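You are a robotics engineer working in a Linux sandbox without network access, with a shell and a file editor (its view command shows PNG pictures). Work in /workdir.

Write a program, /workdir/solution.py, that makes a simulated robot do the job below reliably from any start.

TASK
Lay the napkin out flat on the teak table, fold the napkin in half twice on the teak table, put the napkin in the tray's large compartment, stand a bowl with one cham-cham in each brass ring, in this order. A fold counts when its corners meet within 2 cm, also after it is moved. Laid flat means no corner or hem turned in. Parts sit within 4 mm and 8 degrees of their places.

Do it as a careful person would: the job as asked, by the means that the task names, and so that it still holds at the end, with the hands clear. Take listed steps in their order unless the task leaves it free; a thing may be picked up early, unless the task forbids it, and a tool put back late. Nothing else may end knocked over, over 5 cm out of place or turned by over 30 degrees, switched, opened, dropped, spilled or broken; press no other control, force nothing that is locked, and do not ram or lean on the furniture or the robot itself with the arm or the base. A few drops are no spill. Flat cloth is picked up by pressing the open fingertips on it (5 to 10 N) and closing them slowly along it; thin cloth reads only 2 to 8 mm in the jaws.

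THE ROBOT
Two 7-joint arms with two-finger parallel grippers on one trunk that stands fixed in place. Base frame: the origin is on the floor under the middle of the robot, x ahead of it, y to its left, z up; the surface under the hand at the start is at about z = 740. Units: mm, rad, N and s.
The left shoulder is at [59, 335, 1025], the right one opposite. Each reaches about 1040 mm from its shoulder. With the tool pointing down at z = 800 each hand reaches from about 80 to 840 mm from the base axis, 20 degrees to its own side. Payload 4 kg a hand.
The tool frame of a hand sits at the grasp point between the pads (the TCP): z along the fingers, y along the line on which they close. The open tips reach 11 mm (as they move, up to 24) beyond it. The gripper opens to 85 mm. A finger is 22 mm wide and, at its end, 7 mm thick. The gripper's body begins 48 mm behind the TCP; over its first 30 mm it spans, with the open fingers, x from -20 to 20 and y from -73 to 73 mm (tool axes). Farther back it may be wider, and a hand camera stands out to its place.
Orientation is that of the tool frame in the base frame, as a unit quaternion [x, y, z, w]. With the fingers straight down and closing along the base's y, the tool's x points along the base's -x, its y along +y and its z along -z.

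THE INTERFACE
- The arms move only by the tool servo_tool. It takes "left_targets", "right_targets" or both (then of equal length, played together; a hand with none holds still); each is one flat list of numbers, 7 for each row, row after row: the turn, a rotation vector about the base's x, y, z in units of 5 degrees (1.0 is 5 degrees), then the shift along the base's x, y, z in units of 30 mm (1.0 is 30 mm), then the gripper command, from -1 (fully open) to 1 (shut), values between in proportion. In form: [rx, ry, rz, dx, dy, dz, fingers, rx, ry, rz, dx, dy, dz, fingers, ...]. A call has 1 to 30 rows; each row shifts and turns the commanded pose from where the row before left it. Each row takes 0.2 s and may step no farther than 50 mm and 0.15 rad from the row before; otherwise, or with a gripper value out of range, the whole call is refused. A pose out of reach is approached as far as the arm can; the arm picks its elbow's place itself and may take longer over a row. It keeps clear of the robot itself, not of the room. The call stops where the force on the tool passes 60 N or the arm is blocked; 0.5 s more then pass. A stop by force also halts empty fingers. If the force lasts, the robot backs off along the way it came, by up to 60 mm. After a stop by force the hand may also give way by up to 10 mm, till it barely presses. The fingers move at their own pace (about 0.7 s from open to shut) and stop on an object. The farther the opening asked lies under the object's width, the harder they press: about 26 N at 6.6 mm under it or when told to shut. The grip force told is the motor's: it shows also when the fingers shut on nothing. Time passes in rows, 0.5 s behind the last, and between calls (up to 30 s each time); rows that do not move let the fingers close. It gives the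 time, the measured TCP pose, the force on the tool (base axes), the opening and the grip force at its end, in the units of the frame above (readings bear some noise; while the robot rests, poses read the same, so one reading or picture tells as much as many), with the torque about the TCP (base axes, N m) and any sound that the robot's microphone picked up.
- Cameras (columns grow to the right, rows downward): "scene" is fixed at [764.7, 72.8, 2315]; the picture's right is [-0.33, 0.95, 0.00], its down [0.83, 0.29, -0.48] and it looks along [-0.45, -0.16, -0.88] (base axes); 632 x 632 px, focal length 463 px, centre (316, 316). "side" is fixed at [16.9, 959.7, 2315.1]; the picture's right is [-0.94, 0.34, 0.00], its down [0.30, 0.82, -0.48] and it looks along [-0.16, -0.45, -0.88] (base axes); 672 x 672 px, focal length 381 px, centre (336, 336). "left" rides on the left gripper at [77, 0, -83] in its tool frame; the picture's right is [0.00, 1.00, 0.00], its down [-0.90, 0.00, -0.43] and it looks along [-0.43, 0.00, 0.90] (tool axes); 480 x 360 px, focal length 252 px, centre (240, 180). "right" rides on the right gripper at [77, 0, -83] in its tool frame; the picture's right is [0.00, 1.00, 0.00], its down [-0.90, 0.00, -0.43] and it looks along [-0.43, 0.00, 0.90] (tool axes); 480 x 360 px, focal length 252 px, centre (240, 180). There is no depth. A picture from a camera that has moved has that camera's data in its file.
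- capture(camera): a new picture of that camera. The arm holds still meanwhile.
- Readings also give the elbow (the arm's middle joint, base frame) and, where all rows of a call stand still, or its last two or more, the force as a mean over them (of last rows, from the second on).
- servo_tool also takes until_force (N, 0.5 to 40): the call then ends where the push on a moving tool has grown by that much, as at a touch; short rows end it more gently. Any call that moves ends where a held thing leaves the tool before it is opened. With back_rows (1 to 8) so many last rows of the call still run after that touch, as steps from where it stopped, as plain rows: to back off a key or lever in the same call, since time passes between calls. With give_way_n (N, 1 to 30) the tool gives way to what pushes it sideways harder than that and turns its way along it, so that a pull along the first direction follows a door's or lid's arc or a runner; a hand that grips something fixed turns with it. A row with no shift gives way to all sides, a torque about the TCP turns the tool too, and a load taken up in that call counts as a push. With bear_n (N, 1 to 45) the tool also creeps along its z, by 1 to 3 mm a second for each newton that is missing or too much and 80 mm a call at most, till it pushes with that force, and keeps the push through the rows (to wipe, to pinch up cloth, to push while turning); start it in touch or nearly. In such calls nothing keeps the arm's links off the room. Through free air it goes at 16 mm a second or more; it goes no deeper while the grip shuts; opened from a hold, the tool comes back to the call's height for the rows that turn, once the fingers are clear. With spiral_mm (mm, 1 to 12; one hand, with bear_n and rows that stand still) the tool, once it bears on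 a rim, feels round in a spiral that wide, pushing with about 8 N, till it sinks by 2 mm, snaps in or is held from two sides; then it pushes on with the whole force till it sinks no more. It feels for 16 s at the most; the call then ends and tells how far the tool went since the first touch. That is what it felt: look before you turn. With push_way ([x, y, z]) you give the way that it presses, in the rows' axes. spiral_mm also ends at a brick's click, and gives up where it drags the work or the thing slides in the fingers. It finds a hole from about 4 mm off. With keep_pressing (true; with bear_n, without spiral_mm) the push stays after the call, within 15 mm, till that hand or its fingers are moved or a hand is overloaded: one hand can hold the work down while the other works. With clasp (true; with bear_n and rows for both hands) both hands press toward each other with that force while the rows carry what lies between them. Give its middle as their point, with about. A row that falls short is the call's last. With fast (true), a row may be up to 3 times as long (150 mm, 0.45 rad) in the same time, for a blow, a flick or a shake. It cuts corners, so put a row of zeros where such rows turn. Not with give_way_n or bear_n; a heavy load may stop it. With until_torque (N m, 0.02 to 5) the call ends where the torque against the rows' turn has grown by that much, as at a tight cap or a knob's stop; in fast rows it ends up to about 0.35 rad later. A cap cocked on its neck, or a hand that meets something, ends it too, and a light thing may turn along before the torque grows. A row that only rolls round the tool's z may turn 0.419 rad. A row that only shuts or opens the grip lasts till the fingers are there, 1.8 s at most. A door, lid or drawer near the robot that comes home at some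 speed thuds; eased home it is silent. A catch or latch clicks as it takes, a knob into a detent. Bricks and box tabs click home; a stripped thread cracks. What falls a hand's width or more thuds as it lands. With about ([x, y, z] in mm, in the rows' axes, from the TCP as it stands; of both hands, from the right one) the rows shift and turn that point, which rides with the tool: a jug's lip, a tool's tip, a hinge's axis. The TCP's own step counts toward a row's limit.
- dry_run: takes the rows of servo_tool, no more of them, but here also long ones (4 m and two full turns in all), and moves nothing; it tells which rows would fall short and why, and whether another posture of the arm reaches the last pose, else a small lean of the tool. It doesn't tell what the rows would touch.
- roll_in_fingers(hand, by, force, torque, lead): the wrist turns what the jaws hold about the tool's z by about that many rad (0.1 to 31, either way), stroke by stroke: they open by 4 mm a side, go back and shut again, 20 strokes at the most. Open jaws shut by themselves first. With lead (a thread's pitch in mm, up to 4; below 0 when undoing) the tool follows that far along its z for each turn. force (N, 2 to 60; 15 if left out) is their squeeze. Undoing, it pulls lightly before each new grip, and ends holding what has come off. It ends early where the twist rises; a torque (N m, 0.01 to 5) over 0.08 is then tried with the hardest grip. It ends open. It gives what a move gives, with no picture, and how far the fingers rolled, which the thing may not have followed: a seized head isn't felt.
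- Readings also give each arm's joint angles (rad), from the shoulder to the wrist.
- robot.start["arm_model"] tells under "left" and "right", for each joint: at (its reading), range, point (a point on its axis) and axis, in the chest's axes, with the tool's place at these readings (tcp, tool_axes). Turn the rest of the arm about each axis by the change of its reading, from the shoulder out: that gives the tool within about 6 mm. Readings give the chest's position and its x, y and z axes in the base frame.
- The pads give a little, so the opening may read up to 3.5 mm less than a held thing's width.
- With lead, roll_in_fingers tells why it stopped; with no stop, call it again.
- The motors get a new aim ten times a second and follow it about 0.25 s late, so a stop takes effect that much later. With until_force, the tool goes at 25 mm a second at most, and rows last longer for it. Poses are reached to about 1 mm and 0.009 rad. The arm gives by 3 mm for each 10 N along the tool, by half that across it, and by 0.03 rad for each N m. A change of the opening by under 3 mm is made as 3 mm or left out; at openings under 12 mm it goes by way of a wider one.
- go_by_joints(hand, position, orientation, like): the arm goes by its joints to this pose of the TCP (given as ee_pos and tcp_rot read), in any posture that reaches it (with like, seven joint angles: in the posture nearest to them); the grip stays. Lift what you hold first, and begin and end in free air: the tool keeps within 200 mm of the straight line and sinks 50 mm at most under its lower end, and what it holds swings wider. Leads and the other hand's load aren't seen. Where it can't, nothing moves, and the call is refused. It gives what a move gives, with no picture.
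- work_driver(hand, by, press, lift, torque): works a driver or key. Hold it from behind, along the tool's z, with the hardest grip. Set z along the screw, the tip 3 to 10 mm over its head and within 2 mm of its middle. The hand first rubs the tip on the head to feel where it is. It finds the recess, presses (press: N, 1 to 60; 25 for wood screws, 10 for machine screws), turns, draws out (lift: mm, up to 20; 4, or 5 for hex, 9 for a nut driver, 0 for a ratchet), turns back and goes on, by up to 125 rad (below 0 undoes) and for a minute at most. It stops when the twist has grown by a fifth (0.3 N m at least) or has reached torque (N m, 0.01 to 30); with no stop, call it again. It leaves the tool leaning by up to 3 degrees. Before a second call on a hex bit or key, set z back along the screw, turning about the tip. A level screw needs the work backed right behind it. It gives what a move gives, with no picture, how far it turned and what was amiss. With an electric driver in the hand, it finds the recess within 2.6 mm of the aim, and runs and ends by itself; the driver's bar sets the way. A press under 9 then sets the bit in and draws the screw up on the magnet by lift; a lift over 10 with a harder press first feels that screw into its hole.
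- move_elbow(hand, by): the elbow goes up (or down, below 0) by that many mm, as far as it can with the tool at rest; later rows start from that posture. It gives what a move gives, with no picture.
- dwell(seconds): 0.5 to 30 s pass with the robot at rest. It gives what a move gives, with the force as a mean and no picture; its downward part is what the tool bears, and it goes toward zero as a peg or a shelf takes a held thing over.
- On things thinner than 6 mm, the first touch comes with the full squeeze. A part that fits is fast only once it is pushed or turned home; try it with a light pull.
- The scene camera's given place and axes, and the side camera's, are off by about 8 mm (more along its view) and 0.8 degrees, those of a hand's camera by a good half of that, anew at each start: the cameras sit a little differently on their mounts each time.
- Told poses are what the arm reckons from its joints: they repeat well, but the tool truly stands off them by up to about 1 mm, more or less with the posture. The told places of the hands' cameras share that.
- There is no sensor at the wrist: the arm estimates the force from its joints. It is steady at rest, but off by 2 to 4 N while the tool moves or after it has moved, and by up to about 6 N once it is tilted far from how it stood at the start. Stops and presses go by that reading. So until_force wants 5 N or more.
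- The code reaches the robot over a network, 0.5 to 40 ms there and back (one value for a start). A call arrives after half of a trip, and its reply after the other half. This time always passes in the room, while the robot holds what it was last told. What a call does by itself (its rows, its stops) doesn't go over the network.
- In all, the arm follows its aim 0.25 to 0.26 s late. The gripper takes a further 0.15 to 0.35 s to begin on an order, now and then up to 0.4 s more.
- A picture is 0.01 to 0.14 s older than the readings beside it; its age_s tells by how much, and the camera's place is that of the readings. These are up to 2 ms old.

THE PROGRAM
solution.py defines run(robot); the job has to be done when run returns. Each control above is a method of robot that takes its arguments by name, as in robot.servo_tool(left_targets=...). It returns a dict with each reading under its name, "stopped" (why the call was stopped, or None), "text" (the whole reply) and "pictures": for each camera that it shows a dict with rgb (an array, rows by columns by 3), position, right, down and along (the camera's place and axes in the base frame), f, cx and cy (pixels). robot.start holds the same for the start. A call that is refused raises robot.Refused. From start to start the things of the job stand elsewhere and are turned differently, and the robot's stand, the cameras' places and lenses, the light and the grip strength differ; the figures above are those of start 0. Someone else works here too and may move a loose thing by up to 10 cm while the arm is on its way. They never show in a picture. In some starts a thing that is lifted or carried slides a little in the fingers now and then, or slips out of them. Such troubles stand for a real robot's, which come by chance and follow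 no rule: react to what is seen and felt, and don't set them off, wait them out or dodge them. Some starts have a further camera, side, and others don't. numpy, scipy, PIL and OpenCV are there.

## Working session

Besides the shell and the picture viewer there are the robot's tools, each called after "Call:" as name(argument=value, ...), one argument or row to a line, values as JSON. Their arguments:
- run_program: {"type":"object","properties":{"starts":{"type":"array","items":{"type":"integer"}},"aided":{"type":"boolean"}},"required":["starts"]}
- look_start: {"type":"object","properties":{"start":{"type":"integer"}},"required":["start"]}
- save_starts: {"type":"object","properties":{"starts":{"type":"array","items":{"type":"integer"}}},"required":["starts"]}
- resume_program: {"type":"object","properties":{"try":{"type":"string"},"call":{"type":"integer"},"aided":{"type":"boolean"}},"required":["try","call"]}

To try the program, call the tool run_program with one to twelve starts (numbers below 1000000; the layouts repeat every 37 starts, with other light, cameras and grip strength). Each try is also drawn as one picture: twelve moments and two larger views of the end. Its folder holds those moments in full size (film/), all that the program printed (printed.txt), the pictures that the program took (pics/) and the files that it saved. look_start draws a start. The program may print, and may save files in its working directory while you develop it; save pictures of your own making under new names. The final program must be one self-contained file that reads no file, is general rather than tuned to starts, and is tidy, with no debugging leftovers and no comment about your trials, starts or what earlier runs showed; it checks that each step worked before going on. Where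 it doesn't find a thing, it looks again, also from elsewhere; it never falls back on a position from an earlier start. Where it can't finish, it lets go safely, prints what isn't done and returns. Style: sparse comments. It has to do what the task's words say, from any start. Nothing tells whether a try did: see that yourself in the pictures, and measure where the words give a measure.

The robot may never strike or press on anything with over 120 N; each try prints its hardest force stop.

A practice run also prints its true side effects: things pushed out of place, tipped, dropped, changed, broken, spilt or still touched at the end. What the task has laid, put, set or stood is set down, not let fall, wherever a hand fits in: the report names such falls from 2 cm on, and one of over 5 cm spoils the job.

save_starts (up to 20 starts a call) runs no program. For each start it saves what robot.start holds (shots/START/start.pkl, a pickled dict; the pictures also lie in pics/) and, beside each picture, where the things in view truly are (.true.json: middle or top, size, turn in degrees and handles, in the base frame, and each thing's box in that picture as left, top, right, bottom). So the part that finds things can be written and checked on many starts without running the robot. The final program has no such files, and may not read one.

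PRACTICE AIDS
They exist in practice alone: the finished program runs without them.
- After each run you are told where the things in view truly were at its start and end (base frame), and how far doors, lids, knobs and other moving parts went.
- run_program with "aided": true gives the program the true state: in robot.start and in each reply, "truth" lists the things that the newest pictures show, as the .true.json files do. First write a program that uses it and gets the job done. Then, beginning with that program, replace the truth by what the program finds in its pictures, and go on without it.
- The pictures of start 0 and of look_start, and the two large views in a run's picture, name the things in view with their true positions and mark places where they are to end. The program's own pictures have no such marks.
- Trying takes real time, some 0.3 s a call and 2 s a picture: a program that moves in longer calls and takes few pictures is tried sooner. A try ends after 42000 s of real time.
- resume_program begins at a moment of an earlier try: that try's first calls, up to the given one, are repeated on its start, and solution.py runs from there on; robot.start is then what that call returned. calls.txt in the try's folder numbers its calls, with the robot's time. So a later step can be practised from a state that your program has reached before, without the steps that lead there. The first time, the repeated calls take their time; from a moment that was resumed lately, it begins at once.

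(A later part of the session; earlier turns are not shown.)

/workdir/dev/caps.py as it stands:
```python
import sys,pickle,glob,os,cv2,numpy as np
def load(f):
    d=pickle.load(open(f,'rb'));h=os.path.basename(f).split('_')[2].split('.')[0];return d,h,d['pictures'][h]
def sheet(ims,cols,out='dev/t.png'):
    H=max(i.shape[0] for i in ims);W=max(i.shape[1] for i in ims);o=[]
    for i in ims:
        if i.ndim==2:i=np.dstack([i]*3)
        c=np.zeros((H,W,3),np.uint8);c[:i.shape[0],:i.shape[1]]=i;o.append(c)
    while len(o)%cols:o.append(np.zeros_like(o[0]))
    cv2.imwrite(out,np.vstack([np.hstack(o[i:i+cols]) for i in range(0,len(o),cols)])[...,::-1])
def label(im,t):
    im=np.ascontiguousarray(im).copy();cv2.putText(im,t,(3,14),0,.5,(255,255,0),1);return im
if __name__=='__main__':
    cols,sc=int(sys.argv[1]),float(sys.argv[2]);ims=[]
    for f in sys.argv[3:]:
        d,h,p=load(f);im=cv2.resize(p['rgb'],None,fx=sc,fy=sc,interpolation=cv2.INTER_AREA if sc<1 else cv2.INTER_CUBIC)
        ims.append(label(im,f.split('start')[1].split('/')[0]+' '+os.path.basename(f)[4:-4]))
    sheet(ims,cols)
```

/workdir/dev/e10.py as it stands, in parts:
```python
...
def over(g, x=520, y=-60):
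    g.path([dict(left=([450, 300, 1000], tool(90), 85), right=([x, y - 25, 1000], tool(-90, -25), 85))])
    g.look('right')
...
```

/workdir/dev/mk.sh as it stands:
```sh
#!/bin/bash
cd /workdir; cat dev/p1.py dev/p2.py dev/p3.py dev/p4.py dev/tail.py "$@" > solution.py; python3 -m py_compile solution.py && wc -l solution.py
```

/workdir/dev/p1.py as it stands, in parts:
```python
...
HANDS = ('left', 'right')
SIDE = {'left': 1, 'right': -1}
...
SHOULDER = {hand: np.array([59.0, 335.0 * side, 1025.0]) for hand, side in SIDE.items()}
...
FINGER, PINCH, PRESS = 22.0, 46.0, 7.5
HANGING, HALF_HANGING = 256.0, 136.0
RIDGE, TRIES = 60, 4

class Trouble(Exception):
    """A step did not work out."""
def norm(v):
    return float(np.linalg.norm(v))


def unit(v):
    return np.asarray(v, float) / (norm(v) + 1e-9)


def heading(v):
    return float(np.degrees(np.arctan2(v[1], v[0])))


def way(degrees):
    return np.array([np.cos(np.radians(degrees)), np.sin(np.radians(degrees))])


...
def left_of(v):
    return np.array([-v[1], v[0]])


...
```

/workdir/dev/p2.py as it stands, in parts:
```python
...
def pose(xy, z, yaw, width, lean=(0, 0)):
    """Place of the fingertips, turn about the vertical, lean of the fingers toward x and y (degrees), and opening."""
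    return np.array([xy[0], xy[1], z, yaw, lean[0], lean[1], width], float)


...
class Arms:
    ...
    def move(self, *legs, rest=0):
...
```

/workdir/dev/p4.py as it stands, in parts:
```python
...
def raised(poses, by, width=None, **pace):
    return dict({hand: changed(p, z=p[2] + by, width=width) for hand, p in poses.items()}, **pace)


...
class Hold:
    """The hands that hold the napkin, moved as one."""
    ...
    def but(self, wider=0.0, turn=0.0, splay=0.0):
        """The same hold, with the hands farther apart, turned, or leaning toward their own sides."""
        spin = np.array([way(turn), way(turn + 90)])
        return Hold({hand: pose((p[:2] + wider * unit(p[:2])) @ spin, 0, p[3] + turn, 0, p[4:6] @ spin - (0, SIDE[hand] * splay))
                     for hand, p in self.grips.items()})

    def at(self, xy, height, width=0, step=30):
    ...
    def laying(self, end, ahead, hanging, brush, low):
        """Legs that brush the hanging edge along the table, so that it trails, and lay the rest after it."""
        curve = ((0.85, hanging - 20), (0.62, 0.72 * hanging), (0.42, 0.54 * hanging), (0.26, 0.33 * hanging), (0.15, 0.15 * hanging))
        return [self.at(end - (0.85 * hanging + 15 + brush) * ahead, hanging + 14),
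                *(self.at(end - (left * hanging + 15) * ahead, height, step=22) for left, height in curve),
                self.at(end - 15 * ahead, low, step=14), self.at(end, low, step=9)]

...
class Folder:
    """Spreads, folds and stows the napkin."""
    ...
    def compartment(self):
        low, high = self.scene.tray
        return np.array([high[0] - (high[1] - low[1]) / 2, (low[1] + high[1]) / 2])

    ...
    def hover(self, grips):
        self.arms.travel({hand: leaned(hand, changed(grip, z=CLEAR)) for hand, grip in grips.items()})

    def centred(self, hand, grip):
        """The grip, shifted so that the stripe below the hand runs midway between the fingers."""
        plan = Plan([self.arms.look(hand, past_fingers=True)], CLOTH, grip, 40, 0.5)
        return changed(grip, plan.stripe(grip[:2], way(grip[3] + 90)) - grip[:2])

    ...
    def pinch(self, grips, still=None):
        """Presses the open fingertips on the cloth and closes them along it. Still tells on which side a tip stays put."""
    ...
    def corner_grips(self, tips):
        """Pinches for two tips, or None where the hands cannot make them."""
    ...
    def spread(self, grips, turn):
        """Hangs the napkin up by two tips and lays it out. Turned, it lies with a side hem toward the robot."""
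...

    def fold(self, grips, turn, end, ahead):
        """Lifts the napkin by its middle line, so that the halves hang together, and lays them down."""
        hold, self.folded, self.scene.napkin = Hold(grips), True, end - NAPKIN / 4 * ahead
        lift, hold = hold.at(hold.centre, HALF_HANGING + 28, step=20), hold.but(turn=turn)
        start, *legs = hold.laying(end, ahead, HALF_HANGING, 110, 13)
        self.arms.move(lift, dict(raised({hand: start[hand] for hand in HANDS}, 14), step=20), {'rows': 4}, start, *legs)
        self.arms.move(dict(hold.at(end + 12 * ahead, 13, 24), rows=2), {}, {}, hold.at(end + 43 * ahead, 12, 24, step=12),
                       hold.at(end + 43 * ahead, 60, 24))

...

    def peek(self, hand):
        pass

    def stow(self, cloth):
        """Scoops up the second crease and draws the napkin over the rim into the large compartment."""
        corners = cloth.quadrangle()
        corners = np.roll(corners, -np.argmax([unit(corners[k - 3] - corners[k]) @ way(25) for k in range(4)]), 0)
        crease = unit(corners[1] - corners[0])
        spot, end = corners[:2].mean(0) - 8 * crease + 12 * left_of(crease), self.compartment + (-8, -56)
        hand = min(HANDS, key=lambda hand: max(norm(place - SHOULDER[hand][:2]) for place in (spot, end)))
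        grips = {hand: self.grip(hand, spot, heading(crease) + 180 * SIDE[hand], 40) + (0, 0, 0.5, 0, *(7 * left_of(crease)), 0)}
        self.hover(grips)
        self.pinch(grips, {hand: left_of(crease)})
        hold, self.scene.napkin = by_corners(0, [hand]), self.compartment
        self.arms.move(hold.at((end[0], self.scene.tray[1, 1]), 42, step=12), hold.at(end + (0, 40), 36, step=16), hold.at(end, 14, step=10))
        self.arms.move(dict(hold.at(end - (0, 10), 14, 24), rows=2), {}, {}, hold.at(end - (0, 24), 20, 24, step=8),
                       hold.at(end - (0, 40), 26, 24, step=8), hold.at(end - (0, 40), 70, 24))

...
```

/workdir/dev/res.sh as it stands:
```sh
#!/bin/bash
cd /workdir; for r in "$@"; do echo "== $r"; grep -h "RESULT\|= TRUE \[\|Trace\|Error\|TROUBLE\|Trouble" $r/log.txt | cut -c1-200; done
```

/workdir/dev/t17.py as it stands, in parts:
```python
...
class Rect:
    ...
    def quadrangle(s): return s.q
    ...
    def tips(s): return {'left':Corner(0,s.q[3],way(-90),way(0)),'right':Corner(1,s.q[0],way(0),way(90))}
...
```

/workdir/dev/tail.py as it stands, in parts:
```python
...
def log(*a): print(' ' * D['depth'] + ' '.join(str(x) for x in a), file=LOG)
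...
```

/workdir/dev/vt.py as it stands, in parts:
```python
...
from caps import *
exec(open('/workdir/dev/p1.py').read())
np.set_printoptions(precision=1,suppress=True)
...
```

Call:
resume_program(
  try="048_start522",
  call=49,
  aided=true,
)

```text
start 522: the program ran to its end; ended at 163 s after 40 calls; force stops 0; side effects: none; picture: runs/057_start522/film.png
truly, at the start (base frame, mm): napkin middle [547.0, -13.0, 762.0], its own corners [[648.0, -47.0, 741.0], [593.0, 39.0, 741.0], [534.0, 83.0, 744.0], [469.0, -113.0, 741.0]], 24% lying open; teak table top [583.0, -42.0, 740.0], turned 90.0 degrees; tray's large compartment top [534.0, -350.0, 744.0], turned 90.0 degrees; steel katori bowl middle [407.0, 364.0, 754.0], turned -136.0 degrees; coconut cham-cham middle [624.0, 197.0, 755.0], turned 152.0 degrees; steel katori bowl middle [366.0, 187.0, 754.0], turned -142.0 degrees; coconut cham-cham middle [598.0, 149.0, 755.0], turned 152.0 degrees; sweets plate middle [611.0, 173.0, 748.0], turned 62.0 degrees; teal tray middle [483.0, -350.0, 749.0], turned -90.0 degrees; chrome bezel middle [615.0, 522.0, 743.0], turned -90.0 degrees; large brass crown middle [505.0, 555.0, 747.0], turned -90.0 degrees; stove knob middle [705.0, 525.0, 751.0], turned -55.0 degrees
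truly, at the end (base frame, mm): napkin middle [532.0, -351.0, 747.0], its own corners [[614.0, -283.0, 745.0], [594.0, -271.0, 749.0], [594.0, -268.0, 746.0], [605.0, -275.0, 746.0]], 27% lying open; teak table top [583.0, -42.0, 740.0], turned 90.0 degrees; tray's large compartment top [533.0, -352.0, 744.0], turned 91.0 degrees; steel katori bowl middle [407.0, 364.0, 754.0], turned -136.0 degrees; coconut cham-cham middle [624.0, 197.0, 755.0], turned 152.0 degrees; steel katori bowl middle [366.0, 187.0, 754.0], turned -142.0 degrees; coconut cham-cham middle [598.0, 149.0, 755.0], turned 152.0 degrees; teal tray middle [482.0, -353.0, 749.0], turned -89.0 degrees; sweets plate middle [611.0, 173.0, 748.0], turned 62.0 degrees
```

```bash
cd /workdir; dev/res.sh runs/055* runs/056* runs/057* | grep -v "RESULT start\|518, -231"; python3 dev/cl.py 3 420 runs/05[567]*/cloth_02.pkl runs/05[567]*/cloth_03.pkl && cp dev/t.png dev/t1.png && python3 dev/caps.py 3 0.875 runs/05[567]*/cap_003* &&  python3 -c "
import cv2,numpy as np
cv2.imwrite('dev/t.png',np.vstack([cv2.imread('dev/t1.png'),cv2.imread('dev/t.png')]))"
```

```text
== runs/055_start522
RESULT hung [[40, 30, 38], [59, 59, 53], [61, 57, 43], [37, 43, 42]] [85.3, 2.8]
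RESULT laid [[72, 147, 0], [101, 153, 0], [93, 162, 0], [62, 160, 0]] [85.3, 2.8]
= TRUE [[524, -30, 741], [552, -25, 741], [545, -14, 741], [514, -17, 741]] 0.23 771.0 meet [28, 13, 31, 16, 26, 39]
= TRUE [[611, -272, 745], [623, -289, 747], [624, -271, 745], [608, -267, 745]] 0.26 763.0 meet [21, 18, 16, 6, 13, 27]
== runs/056_start522
RESULT hung [[7, -1, 17], [3, 22, 25], [-8, 21, 18], [-3, 1, 17]] [85.3, 2.4]
RESULT laid [[12, 174, 0], [15, 179, 3], [5, 184, 1], [4, 179, 0]] [85.3, 2.8]
= TRUE [[464, -6, 741], [467, -3, 745], [458, 3, 742], [456, -2, 741]] 0.27 761.0 meet [6, 11, 5, 9, 11, 12]
= TRUE [[602, -273, 745], [602, -273, 749], [604, -267, 746], [600, -268, 745]] 0.27 761.0 meet [4, 7, 4, 5, 6, 7]
== runs/057_start522
RESULT hung [[35, -4, 27], [8, 21, 39], [4, 20, 34], [23, 2, 29]] [85.3, 2.8]
RESULT laid [[51, 162, 0], [28, 166, 2], [22, 169, 0], [36, 166, 2]] [85.3, 2.8]
= TRUE [[503, -14, 741], [480, -10, 743], [473, -7, 741], [488, -10, 743]] 0.26 765.0 meet [23, 8, 15, 16, 31, 8]
= TRUE [[614, -283, 745], [594, -271, 749], [594, -268, 746], [605, -275, 746]] 0.27 762.0 meet [24, 4, 13, 12, 25, 12]
```

View /workdir/dev/t.png

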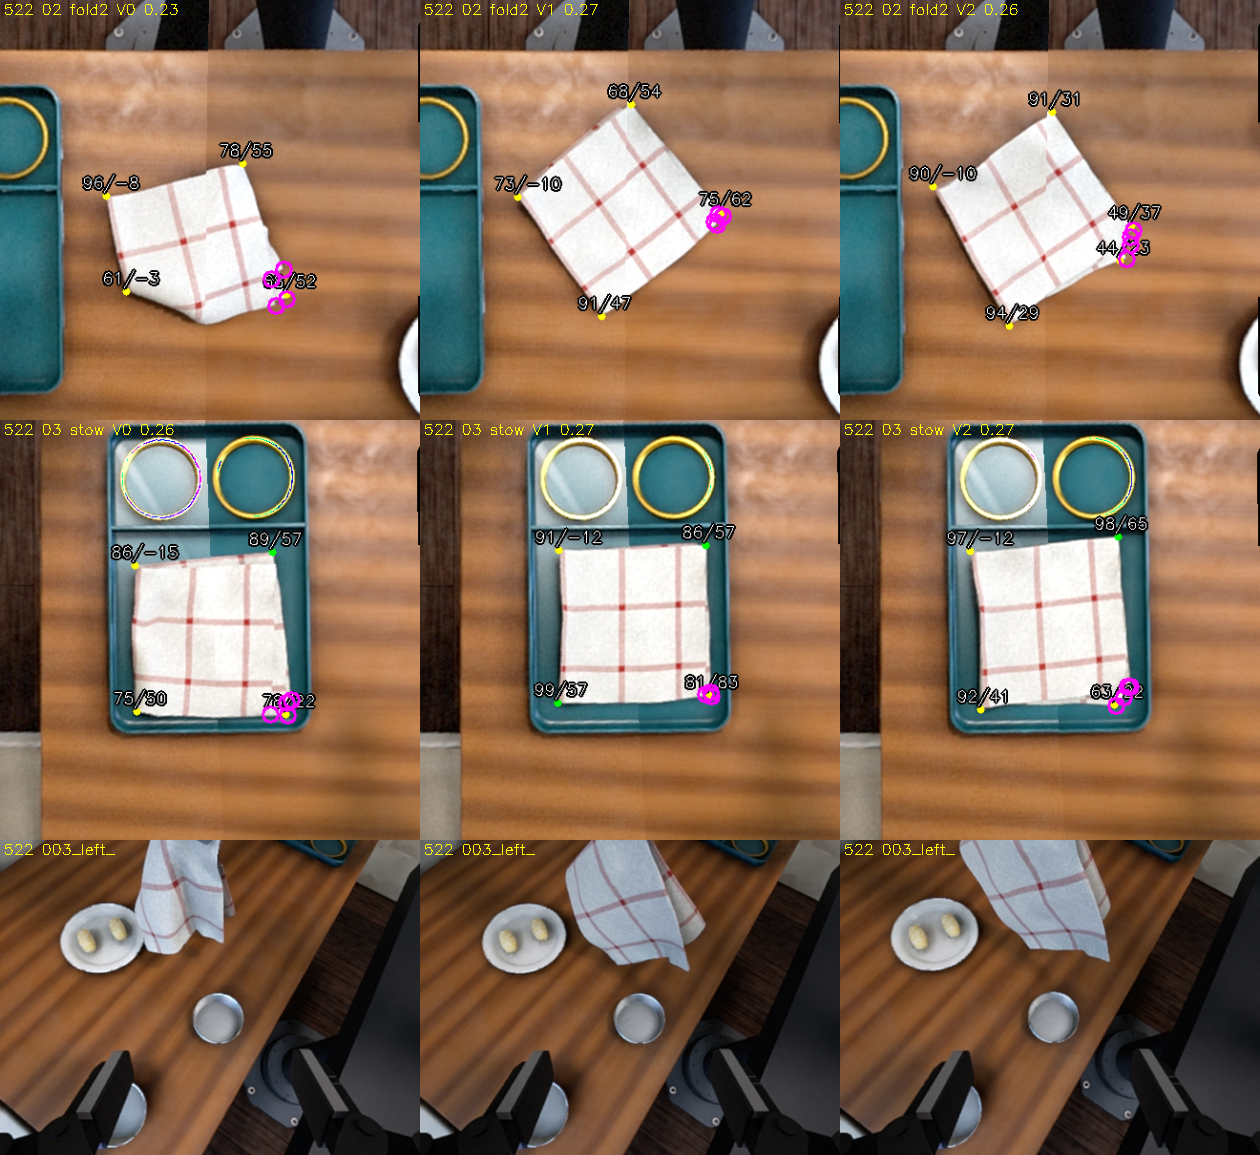

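```bash
cd /workdir; cp dev/p4.py dev/p4_048.py; cat dev/t17.py; cat dev/off.py; for r in runs/049* runs/05[0-7]* runs/048_start5{22,28,39} runs/047_start4{86,96} runs/039* runs/04[01]*; do python3 - $r <<'E'
import sys,re
L=open(sys.argv[1]+'/log.txt').read().split('\n');o=[]
for l in L:
    m=re.search(r'= cloth .*area ([\d.]+) \w+ flat (\w+) rect \[ *([\d.]+) +([\d.]+)',l)
    if m:c=m
    m=re.search(r'= TRUE \[\[.*\]\] ([\d.]+) ([\d.]+) meet (.*)',l)
    if m and max(eval(m[3]))<100: o.append(f'max {max(eval(m[3]))} a{c[1]} r{float(c[3]):.0f}x{float(c[4]):.0f}')
print(sys.argv[1][5:],o)
E
done
```

```text
src=open('/workdir/dev/t15.py').read().split('for tx,ty')[0];exec(src)
import json
class FakeArms(Arms):
    def __init__(s): s.pose={h:aside(h) for h in HANDS};s.reading={h+'_joint angles':[0]*7 for h in HANDS};s.reset();s.drift={}
    def reset(s): s.gap=999;s.lean=0;s.step=0;s.rows=0;s.bad=0;s.low=0
    def width(s,h): return 2.0
    def force(s,h): return np.array([0,0,7.5*(s.pose[h][2]<746)])
    def play(s,path):
        s.rows+=len(path)+1.5
        for a,b in zip(path,path[1:]):
            s.pose.update(b);s.reading.update({h+'_ee_pos':tool_frame(p)[0] for h,p in b.items()});s.gap=min(s.gap,gap(s.pose))
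            for h in b:
                s.step=max(s.step,norm(tool_frame(a[h])[0]-tool_frame(b[h])[0]),50/.15*(tool_frame(a[h])[1]*tool_frame(b[h])[1].inv()).magnitude())
                if b[h][6]<60: s.lean=max(s.lean,norm(b[h][4:6]));s.low=max(s.low,norm(b[h][4:6])*(b[h][2]<755))
                tcp,turn=tool_frame(b[h]);s.bad=max(s.bad,norm(tcp-WRIST*turn.apply([0,0,1])-SHOULDER[h]))
class Rect:
    def __init__(s,c,hx,hy): s.centre=np.array(c,float);s.q=s.centre+np.array([(-hx,-hy),(hx,-hy),(hx,hy),(-hx,hy)])
    def quadrangle(s): return s.q
    def stripe(s,p,a): return p
    def tips(s): return {'left':Corner(0,s.q[3],way(-90),way(0)),'right':Corner(1,s.q[0],way(0),way(90))}
tables=set()
for k in range(37):
    d=json.load(open(glob.glob(f'/workdir/shots/{k}/pics/*scene*.true.json')[0]));d=d if isinstance(d,list) else d['things']
    tables|={tuple((t.get('centre') or t.get('top'))[:2]) for t in d if t['name']=='teak table'}
for c in sorted(tables):
    c=np.array(c);arms=FakeArms();sc=Scene(arms);sc.table=c+np.outer((-.5,.5),TABLE_SIZE);sc.tray=c+(-100,-308)+np.outer((-.5,.5),TRAY_SIZE);sc.plate=c+(0,260);sc.bowls=[]
    arms.wall=sc.table[1,0]+5;f=Folder(sc,None);f.centred=lambda h,g:g;out=[];flat=Rect(f.middle,155,155)
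    f.stretch=lambda half,xy,h:by_corners(114)
    def draw(h):
        f.pinch_corners({h:f.corner_grips(flat.tips())[h]});f.draw_out(h)
    for name,job in dict(s0=lambda:f.spread(f.corner_grips(flat.tips()),0),sR=lambda:f.spread(f.corner_grips(flat.tips()),-90),sL=lambda:f.spread(f.corner_grips(flat.tips()),90),
        dL=lambda:draw('left'),dR=lambda:draw('right'),f1=lambda:f.fold_first(flat),f2=lambda:f.fold_second(Rect((f.front+105,f.lane),80,158)),st=lambda:f.stow(Rect((f.compartment[0],sc.tray[1,1]+135),80,80))).items():
        sc.look_pair=None;arms.travel({h:view(h,np.array([f.middle[0],f.lane+95*sd,TABLE]),340,90*sd) for h,sd in SIDE.items()});arms.reset()
        try: job();out.append(f'{name} g{arms.gap:.0f} l{arms.lean:.0f}/{arms.low:.0f}'+(f' STEP{arms.step:.0f}' if arms.step>49.5 else '')+(f' FAR{arms.bad:.0f}' if arms.bad>726 else ''))
        except Exception as e: out.append(f'{name} X {str(e)[-22:]}')
    print(c.astype(int),'|'.join(out))
import sys;sys.path.insert(0,'/workdir/dev')
from vt import *
for p in ('p2','p3','p4'): exec(open(f'/workdir/dev/{p}.py').read())
def folder(run):
    d=pickle.load(open(sorted(glob.glob(run+'/state_*.pkl'))[0],'rb'));sc=Scene(None)
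    for k in ('table','tray','plate','bowls','napkin'): setattr(sc,k,d[k])
    return Folder(sc,None)
049_start522 ['max 41 a0.262 r162x169']
050_start522 ['max 23 a0.273 r164x170']
051_start522 ['max 19 a0.266 r161x169']
052_start522 ['max 37 a0.257 r158x167', 'max 41 a0.260 r162x166']
053_start522 ['max 64 a0.265 r162x165', 'max 15 a0.260 r161x163']
054_start522 ['max 29 a0.266 r160x172', 'max 33 a0.268 r163x167']
055_start522 ['max 39 a0.233 r157x165', 'max 27 a0.275 r163x172']
056_start522 ['max 12 a0.271 r164x167', 'max 7 a0.267 r160x167']
057_start522 ['max 31 a0.266 r164x172', 'max 25 a0.272 r158x176']
048_start522 ['max 24 a0.275 r163x172', 'max 29 a0.273 r166x167']
048_start528 ['max 39 a0.267 r161x171', 'max 29 a0.276 r168x170']
048_start539 ['max 66 a0.284 r176x188']
047_start486 ['max 28 a0.272 r161x174', 'max 28 a0.266 r158x174']
047_start496 ['max 15 a0.269 r162x164', 'max 14 a0.266 r163x167']
039_start469 ['max 30 a0.277 r167x173', 'max 35 a0.277 r170x178']
040_start469 ['max 43 a0.267 r158x170', 'max 21 a0.274 r161x172']
041_start469 ['max 36 a0.273 r159x175', 'max 26 a0.275 r167x173']
```

```bash
cd /workdir && python3 - <<'E'
s=open('dev/p4.py').read()
a=s.index("    def fold(self, grips"); b=s.index("    def stow(self")
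s=s[:a]+'''    def folding(self, hold, turn, end, ahead, hanging, brush):
        """Legs that lift the napkin by its middle, so that the halves hang together, lay them down and tip the crease over."""
        lift, hold = hold.at(hold.centre, hanging + 28, step=20), hold.but(turn=turn)
        start, *legs = hold.laying(end, ahead, hanging, brush, 13)
        return ([lift, dict(raised({hand: start[hand] for hand in hold.grips}, 14), step=20), {'rows': 4}, start, *legs],
                [dict(hold.at(end + 12 * ahead, 13, 24), rows=2), {}, {}, hold.at(end + 43 * ahead, 14, 24, step=12),
                 hold.at(end + 43 * ahead, 60, 24)])

    def fold(self, grips, moves, centre):
        self.pinch(grips)
        self.folded, self.scene.napkin = True, centre
        for legs in moves:
            self.arms.move(*legs)

    def fold_first(self, cloth):
        near_right, far_right, far_left, near_left = cloth.quadrangle()
        along = unit(far_right + far_left - near_right - near_left)
        middles = {'left': (near_left + far_left) / 2, 'right': (near_right + far_right) / 2}
        grips = {}
        for hand, side in SIDE.items():
            yaw = heading(along) + 90 * side
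            grips[hand] = self.grip(hand, middles[hand] - 15 * way(yaw), yaw, PINCH)
        self.hover(grips)
        grips = {hand: self.centred(hand, grip) for hand, grip in grips.items()}
        end = np.array([self.front + 50, self.lane])
        self.fold(grips, self.folding(Hold(grips), -heading(along), end, way(180), HALF_HANGING, 110), end + (50, 0))

    def fold_second(self, cloth):
        """Takes the napkin's centre, where the layers are joined, and tips it so that all corners hang straight below."""
        near_right, far_right, far_left, near_left = cloth.quadrangle()
        out = left_of(unit(near_right + far_right - far_left - near_left))
        spot, end = (near_right + near_left) / 2 + 24 * out, np.array([self.front + 100, self.scene.tray[1, 1] + 72])
        options = []
        for hand, lean in itertools.product(HANDS, (22, 28, 34)):
            with contextlib.suppress(Trouble):
                grip = self.grip(hand, spot, heading(out) + 180 * SIDE[hand], PINCH, lean * out)
                tipped = pose(spot + 60 * out, 0, grip[3], 0, grip[4:6] - 42 * out)
                moves = self.folding(Hold({hand: tipped}), -heading(out), end, way(-90), QUARTER_HANGING, 80)
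                strain = max(norm(leg[hand][4:6] - (tipped[4:6] @ out, 0)) for leg in moves[0][1:] if hand in leg)
                options.append((strain + 0.3 * lean + 0.01 * norm(spot - SHOULDER[hand][:2]), hand, grip, moves))
        if not options:
            raise Trouble('the napkin is out of reach')
        _, hand, grip, moves = min(options, key=lambda option: option[0])
        self.hover({hand: grip})
        self.fold({hand: self.centred(hand, grip)}, moves, end + (0, 80))

'''+s[b:]
open('dev/p4.py','w').write(s)
s=open('dev/p1.py').read()
s=s.replace("HANGING, HALF_HANGING = 256.0, 136.0\nRIDGE, TRIES = 60, 4","HANGING, HALF_HANGING, QUARTER_HANGING = 256.0, 136.0, 190.0\nTRIES = 4")
open('dev/p1.py','w').write(s)
s=open('dev/tail.py').read()
s=s[:s.index("def peek(")]
open('dev/tail.py','w').write(s)
s=open('dev/t17.py').read()
s=s.replace("st=lambda:f.stow(Rect((f.compartment[0],sc.tray[1,1]+135),80,80))","st=lambda:f.stow(Diamond((f.front+100,sc.tray[1,1]+150)))")
s=s.replace("tables=set()","""class Diamond(Rect):
    def __init__(s,c): s.centre=np.array(c,float);s.q=s.centre+np.array([(0,-112),(112,0),(0,112),(-112,0)])
_fold=Folder.fold
def fold(s,grips,moves,c):
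    if len(grips)==1:
        h,=grips;print('    ',h,grips[h][4:6].round(),[l[h][4:6].round().astype(int).tolist() for l in moves[0] if h in l][::2])
    _fold(s,grips,moves,c)
Folder.fold=fold
tables=set()""")
s=s.replace("dict(s0=lambda:f.spread(f.corner_grips(flat.tips()),0),","dict(s0=lambda:f.spread(f.corner_grips(flat.tips()),0),").replace(".items():\n        sc.look_pair",".items():\n        if len(sys.argv)>1 and name not in sys.argv: continue\n        sc.look_pair")
open('dev/t17.py','w').write(s)
E
python3 dev/t17.py f1 f2 st
```

```text
     right [22.  0.] [[-20, 0], [-20, 0], [-20, 0], [-20, 0], [-20, 0]]
[483 -92] f1 g126 l2/0|f2 g216 l22/22|st g223 l8/7
     right [22.  0.] [[-20, 0], [-20, 0], [-20, 0], [-20, 0], [-20, 0]]
[483 -42] f1 g126 l2/0|f2 g213 l22/22|st g220 l8/7
     right [22.  0.] [[-20, 0], [-20, 0], [-20, 0], [-20, 0], [-20, 0]]
[483   8] f1 g126 l2/0|f2 g208 l22/22|st g223 l8/7
     left [22.  0.] [[-20, 0], [-20, 0], [-20, 0], [-20, 0], [-20, 0]]
[483  58] f1 g126 l2/0|f2 g212 l22/22|st g219 l8/7
     right [ 6. -0.] [[-36, 0], [-36, 0], [-36, 0], [-36, 0], [-36, 0]]
[ 533 -242] f1 g126 l2/1|f2 g220 l36/6|st g226 l8/7
     right [22.  0.] [[-20, 0], [-20, 0], [-20, 0], [-20, 0], [-20, 0]]
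[533 -42] f1 g126 l2/0|f2 g213 l22/22|st g220 l8/7
     right [22.  0.] [[-20, 0], [-20, 0], [-20, 0], [-20, 0], [-20, 0]]
[533   8] f1 g126 l2/0|f2 g208 l22/22|st g223 l8/7
     left [22.  0.] [[-20, 0], [-20, 0], [-20, 0], [-20, 0], [-20, 0]]
[533  58] f1 g126 l2/0|f2 g212 l22/22|st g219 l8/7
     right [22.  0.] [[-20, 0], [-20, 0], [-20, 0], [-20, 0], [-20, 0]]
[ 583 -142] f1 g126 l2/0|f2 g212 l22/22|st g217 l8/7
     right [22.  0.] [[-20, 0], [-20, 0], [-20, 0], [-20, 0], [-20, 0]]
[583 -92] f1 g126 l2/0|f2 g216 l22/22|st g223 l8/7
     right [22.  0.] [[-20, 0], [-20, 0], [-20, 0], [-20, 0], [-20, 0]]
[583 -42] f1 g126 l2/0|f2 g213 l22/22|st g220 l8/7
     right [22.  0.] [[-20, 0], [-20, 0], [-20, 0], [-20, 0], [-20, 0]]
[ 633 -142] f1 g126 l4/0|f2 g215 l22/22|st g220 l8/7
     right [22.  0.] [[-20, 0], [-20, 0], [-20, 0], [-20, 0], [-20, 0]]
[633 -92] f1 g126 l2/0|f2 g216 l22/22|st g223 l8/7
     right [28.  0.] [[-14, 0], [-14, 0], [-14, 0], [-14, 0], [-14, 0]]
[633 -42] f1 g126 l2/0|f2 g213 l28/28|st g220 l8/7
     right [28.  0.] [[-14, 0], [-14, 0], [-14, 0], [-14, 0], [-14, 0]]
[683 -92] f1 g126 l8/0|f2 g217 l28/28|st g224 l8/7
     left [34.  0.] [[-8, 0], [-8, 0], [-8, 0], [-8, 0], [-8, 0]]
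[683   8] f1 g126 l2/0|f2 g209 l34/34|st g217 l8/7
     left [22.  0.] [[-20, 0], [-20, 0], [-20, 0], [-20, 0], [-20, 0]]
[683 208] f1 g126 l14/0|f2 g217 l22/22|st g208 l8/7
     left [22.  0.] [[-20, 0], [-20, 0], [-20, 0], [-20, 0], [-20, 0]]
[683 308] f1 g130 l23/2|f2 g231 l22/22|st g227 l7/7
     right [34.  0.] [[-8, 0], [-8, 0], [-8, 0], [-8, 0], [-8, 0]]
[ 733 -142] f1 g126 l18/0|f2 g215 l34/34|st g221 l8/7
```

```bash
cd /workdir; ls dev | head -100; wc -l dev/p*.py dev/tail.py
```

```text
ba.pkl
ba.py
base0.py
base1.py
base2.py
caps.py
cl.py
e1.py
e10.py
e11.py
e2.py
e3.py
e4.py
e5.py
e6.py
e7.py
e8.py
e9.py
emb.py
fc.py
keys0.py
m0.png
m20.png
mk.sh
mont.py
n.png
off
off.py
p1.py
p1n.py
p2.py
p3.py
p4.py
p4_020.py
p4_028.py
p4_033.py
p4_047.py
p4_048.py
res.sh
rv.py
s1.py
states.py
sum.py
t.png
t1.png
t1.py
t10.py
t11.py
t12.py
t13.py
t14.py
t15.py
t16.py
t17.py
t18.py
t2.py
t3.py
t4.py
t5.py
t6.py
t7.py
t8.py
t9.py
tail.py
tile.py
vt.py
x1.py
x10.py
x11.py
x12.py
x13.py
x14.py
x2.py
x3.py
x4.py
x5.py
x6.py
x7.py
x8.py
x9.py
zc.py
   385 dev/p1.py
   359 dev/p1n.py
   186 dev/p2.py
   359 dev/p3.py
   430 dev/p4.py
   293 dev/p4_020.py
   310 dev/p4_028.py
   382 dev/p4_033.py
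   403 dev/p4_047.py
   427 dev/p4_048.py
    67 dev/tail.py
  3601 total
```

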